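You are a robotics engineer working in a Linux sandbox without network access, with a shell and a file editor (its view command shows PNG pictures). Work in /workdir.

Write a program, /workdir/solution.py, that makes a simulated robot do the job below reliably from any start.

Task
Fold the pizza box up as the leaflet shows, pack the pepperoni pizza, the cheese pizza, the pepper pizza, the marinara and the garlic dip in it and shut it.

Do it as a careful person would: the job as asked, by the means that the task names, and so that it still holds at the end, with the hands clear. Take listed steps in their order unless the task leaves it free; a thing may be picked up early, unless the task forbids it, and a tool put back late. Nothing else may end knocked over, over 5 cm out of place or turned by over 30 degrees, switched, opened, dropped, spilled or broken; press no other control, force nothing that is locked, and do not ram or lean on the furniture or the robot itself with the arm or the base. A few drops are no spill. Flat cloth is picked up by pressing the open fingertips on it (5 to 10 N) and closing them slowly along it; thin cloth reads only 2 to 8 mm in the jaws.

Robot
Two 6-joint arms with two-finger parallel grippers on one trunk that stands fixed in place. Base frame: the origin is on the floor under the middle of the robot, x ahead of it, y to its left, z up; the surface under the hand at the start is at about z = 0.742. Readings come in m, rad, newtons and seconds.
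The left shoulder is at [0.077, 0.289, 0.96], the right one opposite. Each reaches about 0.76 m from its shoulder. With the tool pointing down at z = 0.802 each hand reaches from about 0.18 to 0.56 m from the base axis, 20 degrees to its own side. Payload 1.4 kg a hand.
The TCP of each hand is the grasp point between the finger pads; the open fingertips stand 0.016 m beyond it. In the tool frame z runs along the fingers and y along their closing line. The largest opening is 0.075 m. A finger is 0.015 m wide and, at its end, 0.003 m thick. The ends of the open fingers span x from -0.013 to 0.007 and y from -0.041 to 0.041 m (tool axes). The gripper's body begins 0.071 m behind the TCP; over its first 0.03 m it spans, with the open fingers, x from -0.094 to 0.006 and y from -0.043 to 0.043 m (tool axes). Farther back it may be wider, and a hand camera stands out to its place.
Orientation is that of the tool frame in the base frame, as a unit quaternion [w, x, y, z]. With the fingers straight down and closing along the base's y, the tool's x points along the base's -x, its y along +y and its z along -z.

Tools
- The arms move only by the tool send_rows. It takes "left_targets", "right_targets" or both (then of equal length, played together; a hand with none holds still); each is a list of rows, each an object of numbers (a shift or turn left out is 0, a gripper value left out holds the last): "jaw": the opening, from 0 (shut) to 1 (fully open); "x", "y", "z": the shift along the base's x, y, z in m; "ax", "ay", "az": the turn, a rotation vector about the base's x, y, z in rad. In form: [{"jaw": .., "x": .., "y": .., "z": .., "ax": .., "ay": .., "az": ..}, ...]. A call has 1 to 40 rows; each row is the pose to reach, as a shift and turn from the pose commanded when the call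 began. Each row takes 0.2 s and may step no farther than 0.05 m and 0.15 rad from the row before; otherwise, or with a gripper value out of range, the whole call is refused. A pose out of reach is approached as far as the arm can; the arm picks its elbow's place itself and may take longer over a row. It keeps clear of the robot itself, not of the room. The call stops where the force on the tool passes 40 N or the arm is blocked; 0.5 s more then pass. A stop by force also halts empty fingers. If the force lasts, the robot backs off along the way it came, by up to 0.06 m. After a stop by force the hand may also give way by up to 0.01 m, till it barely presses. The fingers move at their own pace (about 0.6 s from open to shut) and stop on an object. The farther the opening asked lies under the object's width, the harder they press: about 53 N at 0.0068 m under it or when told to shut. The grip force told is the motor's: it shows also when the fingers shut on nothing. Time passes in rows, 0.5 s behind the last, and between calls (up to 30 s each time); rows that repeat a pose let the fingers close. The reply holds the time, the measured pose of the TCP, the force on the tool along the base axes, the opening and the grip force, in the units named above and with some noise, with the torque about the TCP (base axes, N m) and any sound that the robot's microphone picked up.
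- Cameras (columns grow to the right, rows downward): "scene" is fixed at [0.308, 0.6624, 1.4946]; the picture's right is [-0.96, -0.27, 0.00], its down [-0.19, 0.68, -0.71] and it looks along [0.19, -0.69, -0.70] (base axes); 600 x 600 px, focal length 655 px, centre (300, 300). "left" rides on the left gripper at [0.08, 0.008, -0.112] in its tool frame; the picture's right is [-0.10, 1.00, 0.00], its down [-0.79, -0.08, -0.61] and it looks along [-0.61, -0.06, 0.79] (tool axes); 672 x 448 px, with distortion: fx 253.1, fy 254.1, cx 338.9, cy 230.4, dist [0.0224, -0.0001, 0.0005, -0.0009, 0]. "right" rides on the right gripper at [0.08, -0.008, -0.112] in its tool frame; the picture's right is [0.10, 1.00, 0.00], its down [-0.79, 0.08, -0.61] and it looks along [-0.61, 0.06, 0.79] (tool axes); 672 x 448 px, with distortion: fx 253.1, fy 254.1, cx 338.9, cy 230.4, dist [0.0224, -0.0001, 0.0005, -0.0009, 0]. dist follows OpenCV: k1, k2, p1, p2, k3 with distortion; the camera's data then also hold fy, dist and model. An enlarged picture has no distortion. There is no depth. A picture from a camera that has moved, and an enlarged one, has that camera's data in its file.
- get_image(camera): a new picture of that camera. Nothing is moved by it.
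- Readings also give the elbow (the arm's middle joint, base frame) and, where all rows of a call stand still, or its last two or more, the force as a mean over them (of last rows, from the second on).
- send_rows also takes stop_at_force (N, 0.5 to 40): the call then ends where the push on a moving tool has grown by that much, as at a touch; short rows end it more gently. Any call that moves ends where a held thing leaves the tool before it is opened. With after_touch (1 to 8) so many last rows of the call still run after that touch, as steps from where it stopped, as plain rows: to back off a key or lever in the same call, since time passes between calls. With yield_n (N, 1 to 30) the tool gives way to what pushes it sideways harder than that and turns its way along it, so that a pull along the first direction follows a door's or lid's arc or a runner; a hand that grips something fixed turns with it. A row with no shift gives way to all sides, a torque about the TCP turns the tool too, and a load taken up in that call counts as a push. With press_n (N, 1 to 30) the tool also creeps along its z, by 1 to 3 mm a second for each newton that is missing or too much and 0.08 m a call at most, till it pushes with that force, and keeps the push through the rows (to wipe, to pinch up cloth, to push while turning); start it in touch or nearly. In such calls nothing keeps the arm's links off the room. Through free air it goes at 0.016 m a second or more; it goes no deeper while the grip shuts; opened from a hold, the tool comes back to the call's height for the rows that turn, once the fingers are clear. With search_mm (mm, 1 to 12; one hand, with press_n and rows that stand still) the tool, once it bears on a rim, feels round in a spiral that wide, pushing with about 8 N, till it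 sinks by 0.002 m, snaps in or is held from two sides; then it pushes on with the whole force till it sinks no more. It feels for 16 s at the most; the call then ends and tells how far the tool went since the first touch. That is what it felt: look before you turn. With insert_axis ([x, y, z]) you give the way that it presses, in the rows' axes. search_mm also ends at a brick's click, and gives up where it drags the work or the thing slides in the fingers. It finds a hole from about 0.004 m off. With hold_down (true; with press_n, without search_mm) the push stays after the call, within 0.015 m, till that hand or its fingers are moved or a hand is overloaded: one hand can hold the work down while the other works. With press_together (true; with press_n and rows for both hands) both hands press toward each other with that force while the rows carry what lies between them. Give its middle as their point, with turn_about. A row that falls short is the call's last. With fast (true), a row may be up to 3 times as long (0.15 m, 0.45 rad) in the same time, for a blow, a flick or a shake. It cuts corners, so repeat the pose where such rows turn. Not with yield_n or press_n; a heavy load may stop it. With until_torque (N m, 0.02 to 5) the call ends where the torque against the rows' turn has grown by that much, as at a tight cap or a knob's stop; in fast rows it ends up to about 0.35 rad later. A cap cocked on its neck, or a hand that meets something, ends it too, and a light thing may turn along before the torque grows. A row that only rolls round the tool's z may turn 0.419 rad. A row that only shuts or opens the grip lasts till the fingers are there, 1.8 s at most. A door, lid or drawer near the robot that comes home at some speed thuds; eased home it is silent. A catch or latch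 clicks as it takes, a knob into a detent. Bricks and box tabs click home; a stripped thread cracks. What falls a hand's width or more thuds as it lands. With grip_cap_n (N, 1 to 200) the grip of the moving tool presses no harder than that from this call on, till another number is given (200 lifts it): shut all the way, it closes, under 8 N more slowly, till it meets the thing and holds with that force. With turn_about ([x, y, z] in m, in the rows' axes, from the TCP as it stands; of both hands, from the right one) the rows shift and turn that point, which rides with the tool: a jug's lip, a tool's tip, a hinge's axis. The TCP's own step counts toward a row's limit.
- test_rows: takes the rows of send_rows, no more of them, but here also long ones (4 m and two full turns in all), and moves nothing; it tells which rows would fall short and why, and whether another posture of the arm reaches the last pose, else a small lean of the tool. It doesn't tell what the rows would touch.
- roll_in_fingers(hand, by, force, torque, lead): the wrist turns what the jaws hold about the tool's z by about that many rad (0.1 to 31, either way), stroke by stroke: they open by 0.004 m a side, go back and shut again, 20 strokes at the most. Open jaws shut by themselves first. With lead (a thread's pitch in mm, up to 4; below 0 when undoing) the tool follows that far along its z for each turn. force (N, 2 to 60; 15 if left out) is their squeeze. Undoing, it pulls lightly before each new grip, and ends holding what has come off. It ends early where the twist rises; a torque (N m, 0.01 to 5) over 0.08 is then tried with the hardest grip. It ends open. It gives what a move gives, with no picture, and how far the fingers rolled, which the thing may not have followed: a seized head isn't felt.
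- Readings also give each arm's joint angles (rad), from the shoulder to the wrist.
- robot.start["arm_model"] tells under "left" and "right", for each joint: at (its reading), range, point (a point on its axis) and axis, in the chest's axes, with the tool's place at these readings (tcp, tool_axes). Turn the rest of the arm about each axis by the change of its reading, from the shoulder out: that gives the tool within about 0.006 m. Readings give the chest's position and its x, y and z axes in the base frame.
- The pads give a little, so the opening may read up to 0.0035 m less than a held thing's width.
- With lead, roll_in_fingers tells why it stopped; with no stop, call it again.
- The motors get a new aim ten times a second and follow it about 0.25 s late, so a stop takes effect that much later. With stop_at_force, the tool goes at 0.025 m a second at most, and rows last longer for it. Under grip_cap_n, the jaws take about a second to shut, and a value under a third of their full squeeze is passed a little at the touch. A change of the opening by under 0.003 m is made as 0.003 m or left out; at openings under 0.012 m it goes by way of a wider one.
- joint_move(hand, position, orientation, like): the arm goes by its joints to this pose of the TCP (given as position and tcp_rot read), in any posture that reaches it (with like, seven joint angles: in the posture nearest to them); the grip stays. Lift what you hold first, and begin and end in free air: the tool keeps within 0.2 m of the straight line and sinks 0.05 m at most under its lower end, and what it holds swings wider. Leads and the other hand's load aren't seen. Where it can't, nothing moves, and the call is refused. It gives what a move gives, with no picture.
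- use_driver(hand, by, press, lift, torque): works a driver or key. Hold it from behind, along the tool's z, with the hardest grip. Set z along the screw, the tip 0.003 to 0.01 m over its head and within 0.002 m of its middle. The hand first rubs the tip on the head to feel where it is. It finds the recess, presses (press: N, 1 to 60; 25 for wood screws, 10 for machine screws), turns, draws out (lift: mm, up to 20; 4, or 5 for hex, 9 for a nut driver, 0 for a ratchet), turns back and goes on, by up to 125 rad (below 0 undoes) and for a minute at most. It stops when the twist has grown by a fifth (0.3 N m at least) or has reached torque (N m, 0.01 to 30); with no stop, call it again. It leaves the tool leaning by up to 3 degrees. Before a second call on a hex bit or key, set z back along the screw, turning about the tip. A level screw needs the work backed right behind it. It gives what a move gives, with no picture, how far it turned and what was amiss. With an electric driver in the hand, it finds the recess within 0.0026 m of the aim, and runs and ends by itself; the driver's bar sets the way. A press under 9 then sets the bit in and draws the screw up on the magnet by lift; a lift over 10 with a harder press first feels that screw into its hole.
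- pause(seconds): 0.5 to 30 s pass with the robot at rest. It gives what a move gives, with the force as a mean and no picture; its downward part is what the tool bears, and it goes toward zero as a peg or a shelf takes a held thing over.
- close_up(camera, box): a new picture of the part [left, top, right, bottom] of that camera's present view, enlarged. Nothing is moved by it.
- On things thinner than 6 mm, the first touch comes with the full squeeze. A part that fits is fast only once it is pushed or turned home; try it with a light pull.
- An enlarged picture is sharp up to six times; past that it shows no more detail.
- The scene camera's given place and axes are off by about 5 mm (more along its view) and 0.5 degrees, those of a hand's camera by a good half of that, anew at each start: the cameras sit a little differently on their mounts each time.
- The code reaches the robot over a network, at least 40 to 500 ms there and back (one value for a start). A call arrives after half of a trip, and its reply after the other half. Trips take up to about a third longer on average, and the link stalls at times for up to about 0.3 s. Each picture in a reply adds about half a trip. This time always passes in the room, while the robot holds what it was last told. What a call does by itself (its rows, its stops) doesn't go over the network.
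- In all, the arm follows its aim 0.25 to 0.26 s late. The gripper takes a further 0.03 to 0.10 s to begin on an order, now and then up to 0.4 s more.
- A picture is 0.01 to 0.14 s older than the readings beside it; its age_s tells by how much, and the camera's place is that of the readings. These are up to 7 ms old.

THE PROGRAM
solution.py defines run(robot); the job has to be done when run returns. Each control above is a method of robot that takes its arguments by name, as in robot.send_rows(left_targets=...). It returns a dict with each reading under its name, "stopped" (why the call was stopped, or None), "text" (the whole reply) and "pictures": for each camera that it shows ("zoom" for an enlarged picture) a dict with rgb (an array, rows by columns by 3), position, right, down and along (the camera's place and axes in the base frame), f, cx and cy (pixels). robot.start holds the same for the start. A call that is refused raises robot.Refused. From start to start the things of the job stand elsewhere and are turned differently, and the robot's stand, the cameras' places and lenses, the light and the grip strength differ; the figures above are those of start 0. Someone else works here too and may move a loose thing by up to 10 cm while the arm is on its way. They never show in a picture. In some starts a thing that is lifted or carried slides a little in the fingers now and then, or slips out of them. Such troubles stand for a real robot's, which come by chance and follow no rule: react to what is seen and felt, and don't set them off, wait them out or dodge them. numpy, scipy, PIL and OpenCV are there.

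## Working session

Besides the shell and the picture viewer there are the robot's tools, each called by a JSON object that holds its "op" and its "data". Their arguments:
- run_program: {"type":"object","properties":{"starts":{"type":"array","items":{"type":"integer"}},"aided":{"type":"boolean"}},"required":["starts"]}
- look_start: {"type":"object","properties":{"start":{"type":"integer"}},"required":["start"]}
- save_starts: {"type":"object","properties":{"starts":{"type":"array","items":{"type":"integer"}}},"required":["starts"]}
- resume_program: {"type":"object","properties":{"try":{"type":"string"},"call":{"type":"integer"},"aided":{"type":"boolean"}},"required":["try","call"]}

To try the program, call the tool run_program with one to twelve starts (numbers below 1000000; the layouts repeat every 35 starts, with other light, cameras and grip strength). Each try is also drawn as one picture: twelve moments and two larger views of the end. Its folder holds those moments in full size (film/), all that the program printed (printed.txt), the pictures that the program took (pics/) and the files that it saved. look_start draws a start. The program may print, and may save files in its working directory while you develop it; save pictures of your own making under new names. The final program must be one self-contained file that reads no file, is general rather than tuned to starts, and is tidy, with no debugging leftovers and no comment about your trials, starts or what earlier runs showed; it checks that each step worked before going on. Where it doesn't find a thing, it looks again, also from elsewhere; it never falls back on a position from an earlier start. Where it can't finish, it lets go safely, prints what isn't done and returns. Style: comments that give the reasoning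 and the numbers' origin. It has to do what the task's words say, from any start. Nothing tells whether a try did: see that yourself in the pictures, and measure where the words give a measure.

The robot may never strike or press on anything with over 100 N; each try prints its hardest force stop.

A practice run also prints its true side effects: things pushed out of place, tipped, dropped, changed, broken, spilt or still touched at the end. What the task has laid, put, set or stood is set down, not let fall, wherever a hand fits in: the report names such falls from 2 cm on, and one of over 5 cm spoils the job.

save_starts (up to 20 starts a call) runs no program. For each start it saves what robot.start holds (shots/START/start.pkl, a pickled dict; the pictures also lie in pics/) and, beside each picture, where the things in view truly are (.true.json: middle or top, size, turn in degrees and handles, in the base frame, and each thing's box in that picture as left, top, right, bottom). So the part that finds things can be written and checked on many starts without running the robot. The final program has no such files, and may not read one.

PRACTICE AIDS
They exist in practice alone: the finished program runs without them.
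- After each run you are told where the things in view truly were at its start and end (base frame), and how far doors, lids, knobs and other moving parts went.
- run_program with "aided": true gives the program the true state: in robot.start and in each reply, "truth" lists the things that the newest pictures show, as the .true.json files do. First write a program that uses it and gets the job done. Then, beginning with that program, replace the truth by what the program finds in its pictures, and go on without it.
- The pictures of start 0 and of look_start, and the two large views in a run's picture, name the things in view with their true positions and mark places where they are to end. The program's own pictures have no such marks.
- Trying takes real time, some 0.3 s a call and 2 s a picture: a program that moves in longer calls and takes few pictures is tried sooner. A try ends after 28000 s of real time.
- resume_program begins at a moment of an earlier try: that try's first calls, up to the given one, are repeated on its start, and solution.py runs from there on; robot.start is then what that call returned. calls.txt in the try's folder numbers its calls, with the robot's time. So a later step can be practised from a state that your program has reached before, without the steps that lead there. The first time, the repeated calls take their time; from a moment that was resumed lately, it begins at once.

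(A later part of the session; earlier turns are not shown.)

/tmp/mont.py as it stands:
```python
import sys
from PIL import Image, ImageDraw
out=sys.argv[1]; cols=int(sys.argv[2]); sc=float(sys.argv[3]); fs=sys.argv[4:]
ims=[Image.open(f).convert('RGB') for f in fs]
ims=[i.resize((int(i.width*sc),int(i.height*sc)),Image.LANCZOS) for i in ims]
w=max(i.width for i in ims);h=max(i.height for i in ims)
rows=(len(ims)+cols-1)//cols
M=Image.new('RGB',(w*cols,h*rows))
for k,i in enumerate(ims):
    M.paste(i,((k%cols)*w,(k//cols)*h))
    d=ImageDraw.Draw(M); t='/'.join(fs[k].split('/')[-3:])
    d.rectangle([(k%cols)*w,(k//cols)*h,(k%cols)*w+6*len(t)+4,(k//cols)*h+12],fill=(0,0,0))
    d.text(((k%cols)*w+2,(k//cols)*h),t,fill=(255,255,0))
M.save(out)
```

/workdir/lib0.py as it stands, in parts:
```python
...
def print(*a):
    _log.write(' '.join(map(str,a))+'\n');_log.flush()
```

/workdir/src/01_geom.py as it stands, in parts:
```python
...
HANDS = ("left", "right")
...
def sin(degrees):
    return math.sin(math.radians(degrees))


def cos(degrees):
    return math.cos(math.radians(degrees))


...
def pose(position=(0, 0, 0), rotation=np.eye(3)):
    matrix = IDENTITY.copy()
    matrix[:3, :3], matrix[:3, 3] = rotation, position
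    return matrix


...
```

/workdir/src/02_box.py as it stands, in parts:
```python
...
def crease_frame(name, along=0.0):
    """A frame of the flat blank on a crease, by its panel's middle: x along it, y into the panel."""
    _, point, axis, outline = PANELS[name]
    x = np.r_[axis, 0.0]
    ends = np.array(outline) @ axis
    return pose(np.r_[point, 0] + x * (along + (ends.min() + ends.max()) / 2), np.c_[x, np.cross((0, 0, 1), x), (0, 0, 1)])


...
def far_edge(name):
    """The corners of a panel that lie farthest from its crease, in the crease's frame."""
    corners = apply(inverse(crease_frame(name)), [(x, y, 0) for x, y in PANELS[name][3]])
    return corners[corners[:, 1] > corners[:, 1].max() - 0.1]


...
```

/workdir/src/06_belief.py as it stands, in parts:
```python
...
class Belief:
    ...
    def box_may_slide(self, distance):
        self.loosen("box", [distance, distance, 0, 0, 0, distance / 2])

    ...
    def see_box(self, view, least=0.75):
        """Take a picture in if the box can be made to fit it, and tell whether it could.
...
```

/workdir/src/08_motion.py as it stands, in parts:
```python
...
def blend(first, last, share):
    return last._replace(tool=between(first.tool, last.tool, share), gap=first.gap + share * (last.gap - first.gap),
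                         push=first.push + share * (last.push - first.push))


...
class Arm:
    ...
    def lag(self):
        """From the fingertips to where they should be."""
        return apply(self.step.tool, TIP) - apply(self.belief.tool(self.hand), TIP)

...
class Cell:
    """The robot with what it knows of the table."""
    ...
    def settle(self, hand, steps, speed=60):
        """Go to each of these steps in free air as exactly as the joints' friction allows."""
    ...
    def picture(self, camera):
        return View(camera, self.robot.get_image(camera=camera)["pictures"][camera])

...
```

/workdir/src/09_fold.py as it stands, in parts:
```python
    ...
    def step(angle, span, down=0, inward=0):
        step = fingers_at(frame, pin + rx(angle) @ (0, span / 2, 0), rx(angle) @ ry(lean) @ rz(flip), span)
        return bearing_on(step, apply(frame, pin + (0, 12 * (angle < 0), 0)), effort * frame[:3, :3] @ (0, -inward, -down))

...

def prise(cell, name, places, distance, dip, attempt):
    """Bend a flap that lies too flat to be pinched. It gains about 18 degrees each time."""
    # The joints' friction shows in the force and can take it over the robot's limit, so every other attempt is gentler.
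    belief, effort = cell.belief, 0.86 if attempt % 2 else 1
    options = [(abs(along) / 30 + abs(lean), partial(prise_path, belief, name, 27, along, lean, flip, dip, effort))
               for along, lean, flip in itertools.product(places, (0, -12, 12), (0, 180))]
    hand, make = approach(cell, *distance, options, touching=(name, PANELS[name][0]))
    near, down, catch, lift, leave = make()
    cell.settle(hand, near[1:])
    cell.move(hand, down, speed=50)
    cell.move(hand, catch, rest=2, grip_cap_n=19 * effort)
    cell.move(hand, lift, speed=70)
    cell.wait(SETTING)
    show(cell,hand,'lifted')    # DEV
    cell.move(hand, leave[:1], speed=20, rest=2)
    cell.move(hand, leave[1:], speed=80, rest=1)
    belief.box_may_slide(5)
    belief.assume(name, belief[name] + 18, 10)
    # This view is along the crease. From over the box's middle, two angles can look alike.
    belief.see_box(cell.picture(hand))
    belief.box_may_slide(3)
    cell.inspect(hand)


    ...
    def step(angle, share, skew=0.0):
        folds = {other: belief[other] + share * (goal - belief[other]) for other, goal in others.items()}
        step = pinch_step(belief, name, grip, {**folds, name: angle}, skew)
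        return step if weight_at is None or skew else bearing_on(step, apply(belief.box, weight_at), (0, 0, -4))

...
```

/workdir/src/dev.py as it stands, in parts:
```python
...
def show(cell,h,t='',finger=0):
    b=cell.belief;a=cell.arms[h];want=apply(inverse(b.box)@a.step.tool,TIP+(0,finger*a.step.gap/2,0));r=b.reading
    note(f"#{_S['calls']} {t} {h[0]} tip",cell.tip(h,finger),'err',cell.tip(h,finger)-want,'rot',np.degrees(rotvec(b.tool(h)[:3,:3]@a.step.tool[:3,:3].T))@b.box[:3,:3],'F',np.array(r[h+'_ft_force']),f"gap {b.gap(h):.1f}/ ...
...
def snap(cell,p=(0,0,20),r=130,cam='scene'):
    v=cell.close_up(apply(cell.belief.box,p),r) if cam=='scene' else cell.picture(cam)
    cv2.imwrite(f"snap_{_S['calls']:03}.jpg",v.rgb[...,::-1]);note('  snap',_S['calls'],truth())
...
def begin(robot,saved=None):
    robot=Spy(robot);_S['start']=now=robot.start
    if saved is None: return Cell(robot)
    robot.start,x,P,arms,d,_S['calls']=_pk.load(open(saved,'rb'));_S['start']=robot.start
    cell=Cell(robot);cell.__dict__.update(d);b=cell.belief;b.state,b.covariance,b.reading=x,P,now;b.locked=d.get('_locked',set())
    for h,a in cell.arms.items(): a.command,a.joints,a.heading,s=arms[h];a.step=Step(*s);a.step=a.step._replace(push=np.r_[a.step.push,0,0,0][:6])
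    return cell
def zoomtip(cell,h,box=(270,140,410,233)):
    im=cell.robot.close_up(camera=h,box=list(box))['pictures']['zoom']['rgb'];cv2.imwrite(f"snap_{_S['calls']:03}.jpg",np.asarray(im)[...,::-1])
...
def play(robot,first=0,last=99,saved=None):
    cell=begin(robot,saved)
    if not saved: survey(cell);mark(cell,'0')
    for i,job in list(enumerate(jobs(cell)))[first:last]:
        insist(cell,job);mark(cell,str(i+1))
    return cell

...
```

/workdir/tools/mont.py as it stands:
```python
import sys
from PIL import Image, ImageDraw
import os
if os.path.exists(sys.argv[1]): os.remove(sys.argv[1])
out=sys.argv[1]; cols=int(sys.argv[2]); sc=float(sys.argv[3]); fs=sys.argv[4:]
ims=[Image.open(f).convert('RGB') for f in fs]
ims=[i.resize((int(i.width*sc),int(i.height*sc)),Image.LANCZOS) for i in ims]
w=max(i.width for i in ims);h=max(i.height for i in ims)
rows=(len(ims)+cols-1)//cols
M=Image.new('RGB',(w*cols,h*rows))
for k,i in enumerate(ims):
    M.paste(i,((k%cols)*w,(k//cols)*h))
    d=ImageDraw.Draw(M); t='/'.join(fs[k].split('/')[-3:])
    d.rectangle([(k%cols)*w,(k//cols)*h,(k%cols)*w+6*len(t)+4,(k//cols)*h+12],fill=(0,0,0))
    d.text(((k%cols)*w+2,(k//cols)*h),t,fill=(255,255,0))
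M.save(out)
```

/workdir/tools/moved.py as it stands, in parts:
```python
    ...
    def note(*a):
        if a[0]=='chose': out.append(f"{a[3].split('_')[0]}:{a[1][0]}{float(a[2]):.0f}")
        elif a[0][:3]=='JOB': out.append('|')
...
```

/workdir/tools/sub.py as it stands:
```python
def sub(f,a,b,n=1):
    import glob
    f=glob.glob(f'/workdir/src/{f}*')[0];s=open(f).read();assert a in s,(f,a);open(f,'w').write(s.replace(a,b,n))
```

```bash
cd /workdir && cat > exp_75.py <<'E'
@guarded
def run(robot):
    cell=begin(robot,'/workdir/runs/103_start175/mark_0.pkl')
    _mv=Cell.move
    def move(self,hand,steps,*a,**k):
        try: _mv(self,hand,steps,*a,**k)
        finally: show(self,hand,f'push {self.arms[hand].step.push[:3]} M {np.array(self.belief.reading[hand+"_moment"])*10}')
    Cell.move=move
    ends=far_edge('left')[:,0]
    places=np.unique(np.clip((0,-25,25,-50,50),ends.min()+6,ends.max()-6))
    try: prise(cell,'left',places,(400,80),4.1,0)
    except Trouble as t:
        note('TROUBLE',t);zoomtip(cell,'right',(190,100,490,300));snap(cell,(0,100,0),80)
E
./mk exp_75.py && echo ok
```

```text
ok
```

{"op": "resume_program", "data": {"try": "103_start175", "call": 26, "aided": true}}

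```text
start 175: the program ran to its end; ended at 113 s after 11 calls; force stops 1, the hardest at 57 N; side effects: none; picture: runs/104_start175/film.png
truly, at the start (base frame, m): pizza box middle [0.313, -0.191, 0.741], turned -96.0 degrees; pepperoni pizza middle [0.594, 0.025, 0.757], turned -93.0 degrees; pizza box inside top [0.315, -0.191, 0.742], turned -96.0 degrees; cheese pizza middle [0.521, 0.03, 0.757], turned -91.0 degrees; pepper pizza middle [0.447, 0.034, 0.757], turned -94.0 degrees; marinara middle [0.377, 0.079, 0.758], turned -94.0 degrees; garlic dip middle [0.372, -0.001, 0.758], turned -94.0 degrees; pizza box left side middle [0.325, -0.075, 0.741], turned to 0.0 degrees (shut 90.0, open 0.0); pizza box front wall middle [0.213, -0.18, 0.741], turned to -0.0 degrees (shut 90.0, open 0.0); pizza box left front ear middle [0.223, -0.065, 0.741], turned to -0.0 degrees (shut 90.0, open 0.0); pizza box wall top middle [0.185, -0.177, 0.741], turned to -0.0 degrees (shut 90.0, open 0.0); pizza box back wall middle [0.414, -0.201, 0.741], turned to -0.0 degrees (shut 90.0, open 0.0); pizza box left back ear middle [0.425, -0.085, 0.741], turned to 0.0 degrees (shut 90.0, open 0.0); pizza box inner wall middle [0.158, -0.175, 0.741], turned to -0.0 degrees (shut 90.0, open 0.0); pizza box right side middle [0.302, -0.306, 0.741], turned to 0.0 degrees (shut 90.0, open 0.0); orange t-shirt middle [0.44, 0.286, 0.766], its own corners (two of the hem, then the upper outer ends) [[0.457, 0.229, 0.745], [0.414, 0.259, 0.741], [0.474, 0.292, 0.74], [0.295, 0.299, 0.746]], the middle of its top edge [0.406, 0.329, 0.741], 20% lying open
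truly, at the end (base frame, m): pizza box middle [0.313, -0.191, 0.741], turned -96.0 degrees; pepperoni pizza middle [0.595, 0.025, 0.757], turned -94.0 degrees; pizza box inside top [0.315, -0.191, 0.742], turned -96.0 degrees; cheese pizza middle [0.521, 0.031, 0.757], turned -92.0 degrees; pepper pizza middle [0.448, 0.036, 0.757], turned -95.0 degrees; marinara middle [0.379, 0.081, 0.758], turned -94.0 degrees; garlic dip middle [0.373, 0.002, 0.758], turned -94.0 degrees; pizza box left side middle [0.325, -0.075, 0.741], turned to 0.0 degrees (shut 90.0, open 0.0); pizza box left back ear middle [0.425, -0.085, 0.741], turned to 0.0 degrees (shut 90.0, open 0.0); pizza box left front ear middle [0.223, -0.065, 0.741], turned to -0.0 degrees (shut 90.0, open 0.0); pizza box back wall middle [0.414, -0.201, 0.741], turned to -0.0 degrees (shut 90.0, open 0.0); pizza box front wall middle [0.213, -0.18, 0.741], turned to -0.0 degrees (shut 90.0, open 0.0); pizza box wall top middle [0.185, -0.177, 0.741], turned to -0.0 degrees (shut 90.0, open 0.0); wooden serving board middle [0.481, 0.034, 0.743], turned -94.0 degrees; pizza box inner wall middle [0.158, -0.175, 0.741], turned to -0.0 degrees (shut 90.0, open 0.0); pizza box left lid wing middle [0.523, -0.106, 0.741], turned to 0.0 degrees (shut 90.0, open 0.0)
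truly, parts that move: pizza box left side turns from 90 (shut) to 0 (open) degrees: 0 at the start, 0 to 0 on the way, 0 at the end; pizza box front wall turns from 90 (shut) to 0 (open) degrees: -0 at the start, -0 to -0 on the way, -0 at the end; pizza box left front ear turns from 90 (shut) to 0 (open) degrees: -0 at the start, -0 to -0 on the way, -0 at the end; pizza box wall top turns from 90 (shut) to 0 (open) degrees: -0 at the start, -0 to -0 on the way, -0 at the end; pizza box back wall turns from 90 (shut) to 0 (open) degrees: -0 at the start, -0 to -0 on the way, -0 at the end; pizza box left back ear turns from 90 (shut) to 0 (open) degrees: 0 at the start, 0 to 0 on the way, 0 at the end; pizza box inner wall turns from 90 (shut) to 0 (open) degrees: -0 at the start, -0 to -0 on the way, -0 at the end; pizza box right side turns from 90 (shut) to 0 (open) degrees: 0 at the start, 0 to 0 on the way, 0 at the end
```

```bash
cd /workdir && ./fin >/dev/null; cat runs/104_start175/log.txt | cut -c1-240; ls runs/104_start175 | grep snap; python3 tools/mont.py v/a.png 2 1 runs/104_start175/snap_*.jpg
```

```text
chose right 0.0 prise_path (left 27 0 0 0 4 1) None
#27 push [0. 0. 0.] M [0.1 0.  0.1] l tip [-35.8 568.  171.3] err [-1.3 -0.1 -1.3] rot [ 0.3  0.6 -0. ] F [ 1.4 -0.3  0.4] gap 40.0/0.0 T box=(313 -191 741 y-6 t0)
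#28 push [0. 0. 0.] M [ 0.2 -0.2 -0.1] r tip [  2.8 109.9  24.8] err [2.8 0.8 0.9] rot [ 0.2 -0.3  0.1] F [-1.4 -1.3 -0.4] gap 73.7/0.2 
#30 push [0. 0. 0.] M [ 2.2 -0.4 -0.2] r tip [ -0.5 109.    9.9] err [-0.5 -0.1  3.1] rot [ 0.3 -0.1 -0. ] F [ 0.  -1.8  5.7] gap 73.7/0.1 
#31 push [0. 0. 0.] M [ 1.7  0.  -0.3] r tip [ -0.5 108.9  10. ] err [-0.5 -0.2  3.2] rot [ 0.1  0.1 -0.2] F [ 0.9 -1.2  5.1] gap 73.7/0.1 
#32 push [0. 0. 0.] M [ 2.1 -0.4 -0.3] r tip [ -0.4 109.    9.8] err [-0.4 -0.1  3. ] rot [ 0.1  0.1 -0.2] F [-0.1 -1.1  5.1] gap 73.7/0.1 
#33 push [0. 0. 0.] M [ 2.2 -0.3 -0.2] r tip [ -0.2 109.    9.7] err [-0.2 -0.1  2.9] rot [ 0.1  0.1 -0.2] F [-1.  -1.5  7.1] gap 73.5/0.1 
#34 push [0. 0. 0.] M [ 2.7 -0.1 -0.3] r tip [ -0.2 109.    9.7] err [-0.2 -0.1  2.9] rot [ 0.1  0.1 -0.2] F [-0.4 -1.6  6.6] gap 73.5/0.1 
  TEXT stopped in row 5 (right hand): the force on the tool passed its limit at 57 N (the readings are from after the stop); the commanded pose is now the measured one
#35 push [0. 0. 0.] M [ 2.2 -1.1 -0.1] r tip [  2.4 110.    2.2] err [0. 0. 0.] rot [0. 0. 0.] F [ 1.3 -0.2  4.4] gap 73.7/0.0 
TROUBLE stopped in row 5 (right hand): the force on the tool passed its limit at 57 N (the readings are from after the stop); the commanded pose is now the measured one
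  snap 37 
snap_036.jpg
snap_037.jpg
```

View /workdir/v/a.png

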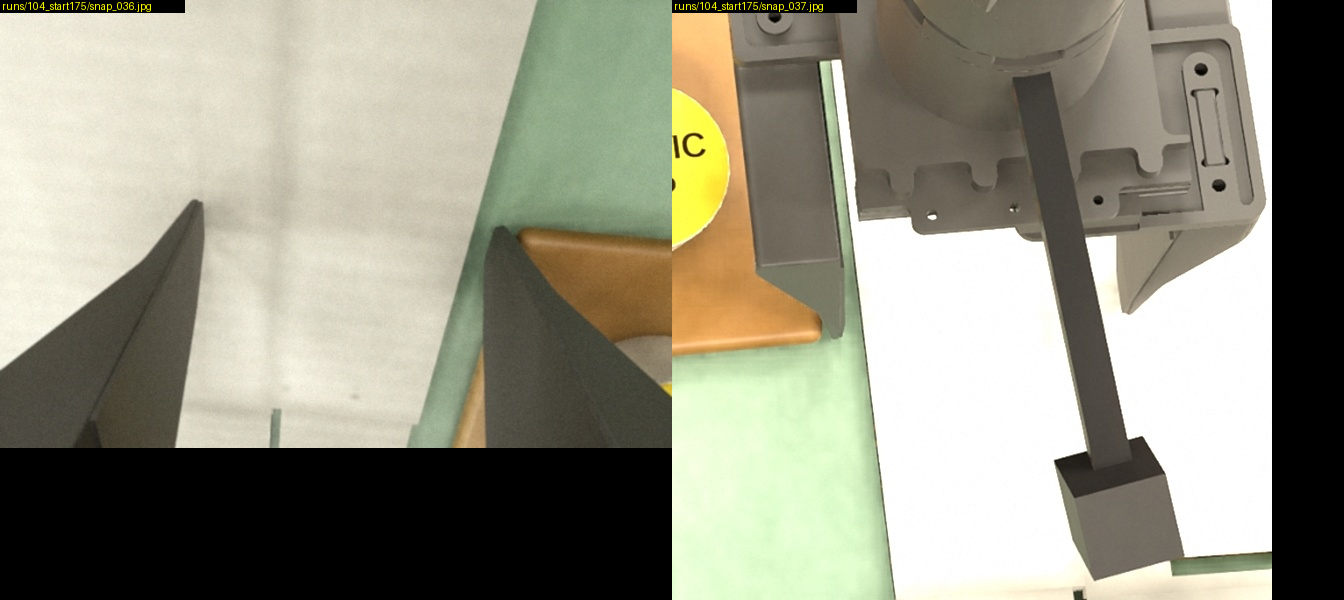

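```bash
cd /workdir
grep -H "TROUBLE.*side up.*passed its limit" runs/0[7-9]*_start*/log.txt runs/1*_start*/log.txt | sed 's/stopped in row/r/; s/: the force on the tool passed its limit at//; s/(the readings.*//; s|runs/||; s|/log.txt:TROUBLE||' | awk '{split($1,a,"start"); print $0, "layout", a[2]%35}'; grep -H "passed its limit" runs/100_*/printed.txt runs/102_*/printed.txt | cut -c1-170; grep -n "def crease_frame" -A14 src/02_box.py; python3 - <<'E'
import json,glob,numpy as np
for n in range(35):
    T={}
    for f in glob.glob(f'shots/{n}/pics/*.true.json')+glob.glob(f'shots/{n}/*.true.json'):
        d=json.load(open(f)); d=d if isinstance(d,list) else d.get('things',d)
        for x in d: T[x['name']]=x
    if 'pizza box' not in T: continue
    b=T['pizza box'];a=np.radians(b['yaw']+90);R=np.array([[np.cos(a),-np.sin(a)],[np.sin(a),np.cos(a)]])
    p=np.array(b['centre'][:2])*1000+R@[0,141.2]
    o=[k for k in T if 'board' in k]
    if not o: print(n,'no board');continue
    t=T[o[0]];c=np.radians(t['yaw']+90);Q=np.array([[np.cos(c),-np.sin(c)],[np.sin(c),np.cos(c)]])
    q=(p-np.array(t['centre'][:2])*1000)@Q
    print(n,np.round(np.abs(q)-[150,85],1),np.round(np.array(t['size'])*1000))
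E
```

```text
076_start7 fold the right side up r 3 (right hand) 40 N  layout 7
077_start4 fold the right side up r 7 (right hand) 43 N  layout 4
087_start70 fold the left side up r 3 (right hand) 40 N  layout 0
087_start71 fold the left side up r 10 (right hand) 40 N  layout 1
091_start77 fold the left side up r 9 (right hand) 40 N  layout 7
093_start105 fold the left side up r 2 (right hand) 40 N  layout 0
093_start109 fold the right side up r 7 (right hand) 47 N  layout 4
094_start105 fold the left side up r 5 (right hand) 40 N  layout 0
094_start111 fold the left side up r 4 (right hand) 40 N  layout 6
097_start140 fold the left side up r 8 (right hand) 40 N  layout 0
097_start144 fold the right side up r 7 (right hand) 44 N  layout 4
097_start144 fold the right side up r 4 (right hand) 40 N  layout 4
103_start175 fold the left side up r 1 (right hand) 75 N  layout 0
103_start176 fold the left side up r 9 (right hand) 40 N  layout 1
runs/100_start23/printed.txt:Trouble when trying to fold the right back ear in: stopped in row 9 (left hand): the force on the tool passed its limit at 40 N (the readings
runs/100_start30/printed.txt:Trouble when trying to fold the right side up: stopped in row 3 (right hand): the force on the tool passed its limit at 40 N (the readings ar
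runs/102_start160/printed.txt:Trouble when trying to raise the back wall and the lid: stopped in row 4 (right hand): the force on the tool passed its limit at 41 N (the r
runs/102_start32/printed.txt:Trouble when trying to fold the lid's front flap: stopped in row 1 (right hand): the force on the tool passed its limit at 40 N (the readings
115:def crease_frame(name, along=0.0):
116-    """A frame of the flat blank on a crease, by its panel's middle: x along it, y into the panel."""
117-    _, point, axis, outline = PANELS[name]
118-    x = np.r_[axis, 0.0]
119-    ends = np.array(outline) @ axis
120-    return pose(np.r_[point, 0] + x * (along + (ends.min() + ends.max()) / 2), np.c_[x, np.cross((0, 0, 1), x), (0, 0, 1)])
121-
122-
123-@lru_cache(None)
124-def far_edge(name):
125-    """The corners of a panel that lie farthest from its crease, in the crease's frame."""
126-    corners = apply(inverse(crease_frame(name)), [(x, y, 0) for x, y in PANELS[name][3]])
127-    return corners[corners[:, 1] > corners[:, 1].max() - 0.1]
128-
129-
0 no board
1 no board
2 [-127.8   26.5] [170. 300.   8.]
3 no board
4 [-81.7  40.5] [170. 300.   8.]
5 no board
6 no board
7 no board
8 no board
9 [-73.7  21.5] [170. 300.   8.]
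10 [-84.8  32.6] [170. 300.   8.]
11 [-121.8   32.6] [170. 300.   8.]
12 [-38.5  10.5] [170. 300.   8.]
13 no board
14 [-26.8  45.7] [170. 300.   8.]
15 [-97.3  49.2] [170. 300.   8.]
16 no board
17 no board
18 no board
19 [-141.2   34.4] [170. 300.   8.]
20 [-24.3   8.5] [170. 300.   8.]
21 [-26.5  14.6] [170. 300.   8.]
22 no board
23 [-50.4  35.1] [170. 300.   8.]
24 no board
25 [3.4 2.4] [170. 300.   8.]
26 no board
27 [-30.   18.1] [170. 300.   8.]
28 no board
29 [-43.5  50.8] [170. 300.   8.]
30 no board
31 [-49.9  43.6] [170. 300.   8.]
```

```bash
cd /workdir; grep -n -B3 -A3 "TROUBLE fold the right side" runs/097_start144/log.txt | cut -c1-200; ls runs/097_start144 | grep fit_ | sed -n 14,34p | tr '\n' ' '; cat tools/sub.py; python3 tools/mont.py v/a.png 3 0.7 shots/4/pics/000_scene.png shots/1/pics/000_scene.png shots/6/pics/000_scene.png shots/7/pics/000_scene.png shots/25/pics/000_scene.png shots/30/pics/000_scene.png
```

```text
21-MARK 1 call 63 t 241.70
22-chose right 19.7 prise_path (right 27 0 0 180 4) None
23-  TEXT stopped in row 7 (right hand): the force on the tool passed its limit at 44 N (the readings are from after the stop); the commanded pose is now the measured one
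24:TROUBLE fold the right side up stopped in row 7 (right hand): the force on the tool passed its limit at 44 N (the readings are from after the stop); the commanded pose is now the measured one
25-  look 075_right q=0.97  T box=(400 -190 750 y2 t0)
26-JOB fold the right side up #0 -> 1
27-chose right 16.6 prise_path (right 27 0 0 180 3) None
28-  TEXT stopped in row 4 (right hand): the force on the tool passed its limit at 40 N (the readings are from after the stop); the commanded pose is now the measured one
29:TROUBLE fold the right side up stopped in row 4 (right hand): the force on the tool passed its limit at 40 N (the readings are from after the stop); the commanded pose is now the measured one
30-JOB fold the right side up #1 -> 1
31-chose right 21.5 prise_path (right 27 0 0 180 5) None
32-#95 lifted r tip [   1.6 -107.6   13.7] err [ 1.6 -5.9 -2.8] rot [-2.1 -0.2  0. ] F [-0.9 -4.7 27.1] gap 49.9/7.1 T R=36 box=(400 -192 750 y3 t0)
fit_037_right.jpg fit_039_right.jpg fit_047_right.jpg fit_049_right.jpg fit_051_right.jpg fit_060_right.jpg fit_062_right.jpg fit_065_right.jpg fit_075_right.jpg fit_077_right.jpg fit_079_right.jpg fit_085_right.jpg fit_087_right.jpg fit_089_right.jpg fit_098_right.jpg fit_100_right.jpg fit_102_right.jpg fit_110_right.jpg fit_112_right.jpg fit_114_right.jpg fit_123_right.jpg def sub(f,a,b,n=1):
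    import glob
    f=glob.glob(f'/workdir/src/{f}*')[0];s=open(f).read();assert a in s,(f,a);open(f,'w').write(s.replace(a,b,n))
```

View /workdir/v/a.png

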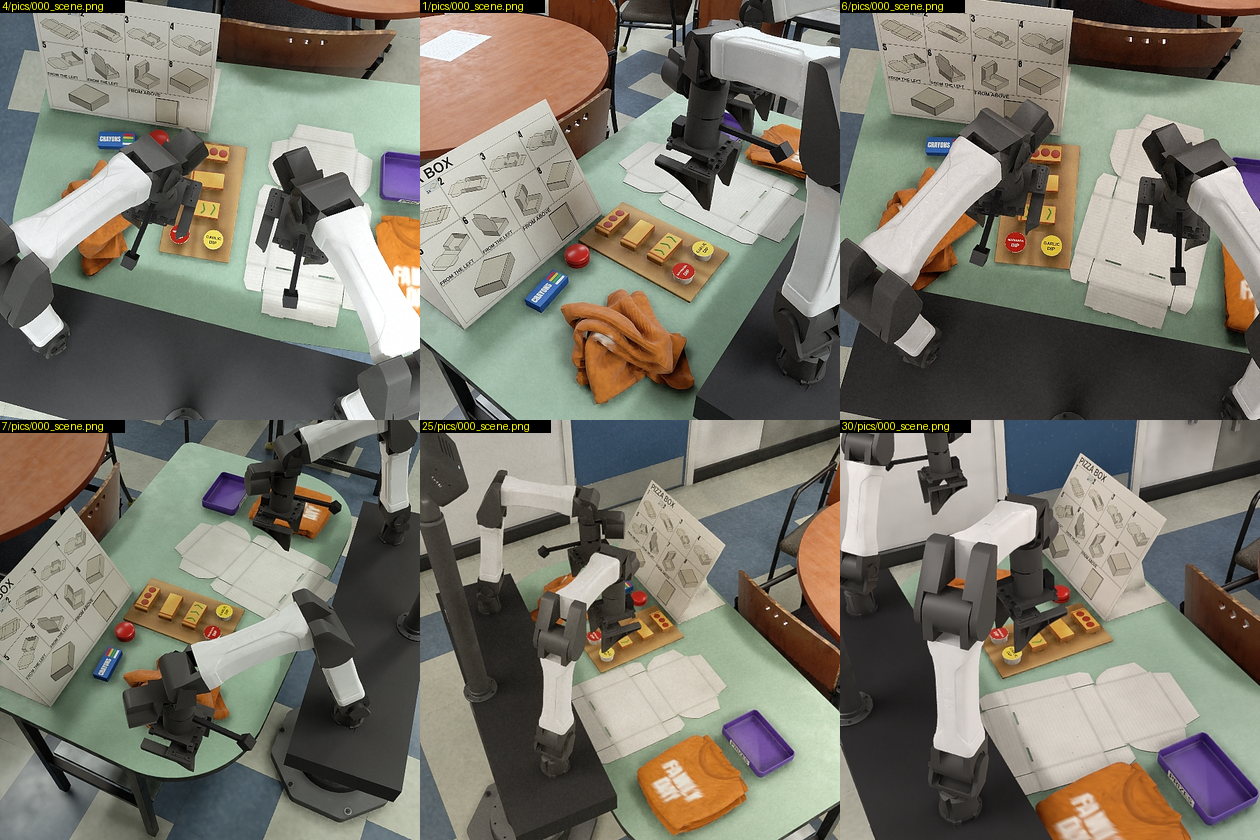

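```bash
cd /workdir && python3 - <<'E'
exec(open('tools/sub.py').read())
sub('09','''def prise(cell, name, places, distance, dip, attempt):
''','''def make_way(cell, hand, name, over, pressed):
    """Feel whether the outer fingertip lands on a thing right beside a flap. If so, push that aside and tell.

    Under the full load the fingertip would slip off the thing and strike the table.
    """
    belief = cell.belief
    cell.move(hand, [over, blend(over, pressed, 0.25)], speed=50, rest=1)
    show(cell,hand,'felt')    # DEV
    if -cell.arms[hand].lag()[2] < 5.5:    # the table itself holds the dipped hand 2 mm high
        return False
    outward = (belief.box @ crease_frame(name))[:3, 1]
    way = [over._replace(tool=pose(out * outward + (0, 0, up)) @ over.tool)
           for out, up in ((0, 16), (-13, 16), (-13, 4), (9, 3), (0, 8), (0, 25))]
    cell.settle(hand, way[:2])
    cell.move(hand, way[2:], speed=30, rest=1)
    belief.box_may_slide(3)
    belief.see_box(cell.picture(hand))
    return True


def prise(cell, name, places, distance, dip, attempt):
''')
sub('09','''    cell.settle(hand, near[1:])
    cell.move(hand, down, speed=50)
''','''    cell.settle(hand, near[1:])
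    if name in HANDS and make_way(cell, hand, name, *down):    # the blank is widest at its side walls
        near, down, catch, lift, leave = make()
        cell.settle(hand, near[1:])
    cell.move(hand, down, speed=50)
    show(cell,hand,'pressed')    # DEV
''')
E
cat > exp_sides.py <<'E'
@guarded
def run(robot):
    cell=play(robot,0,2)
E
./mk exp_sides.py && echo built
```

```text
built
```

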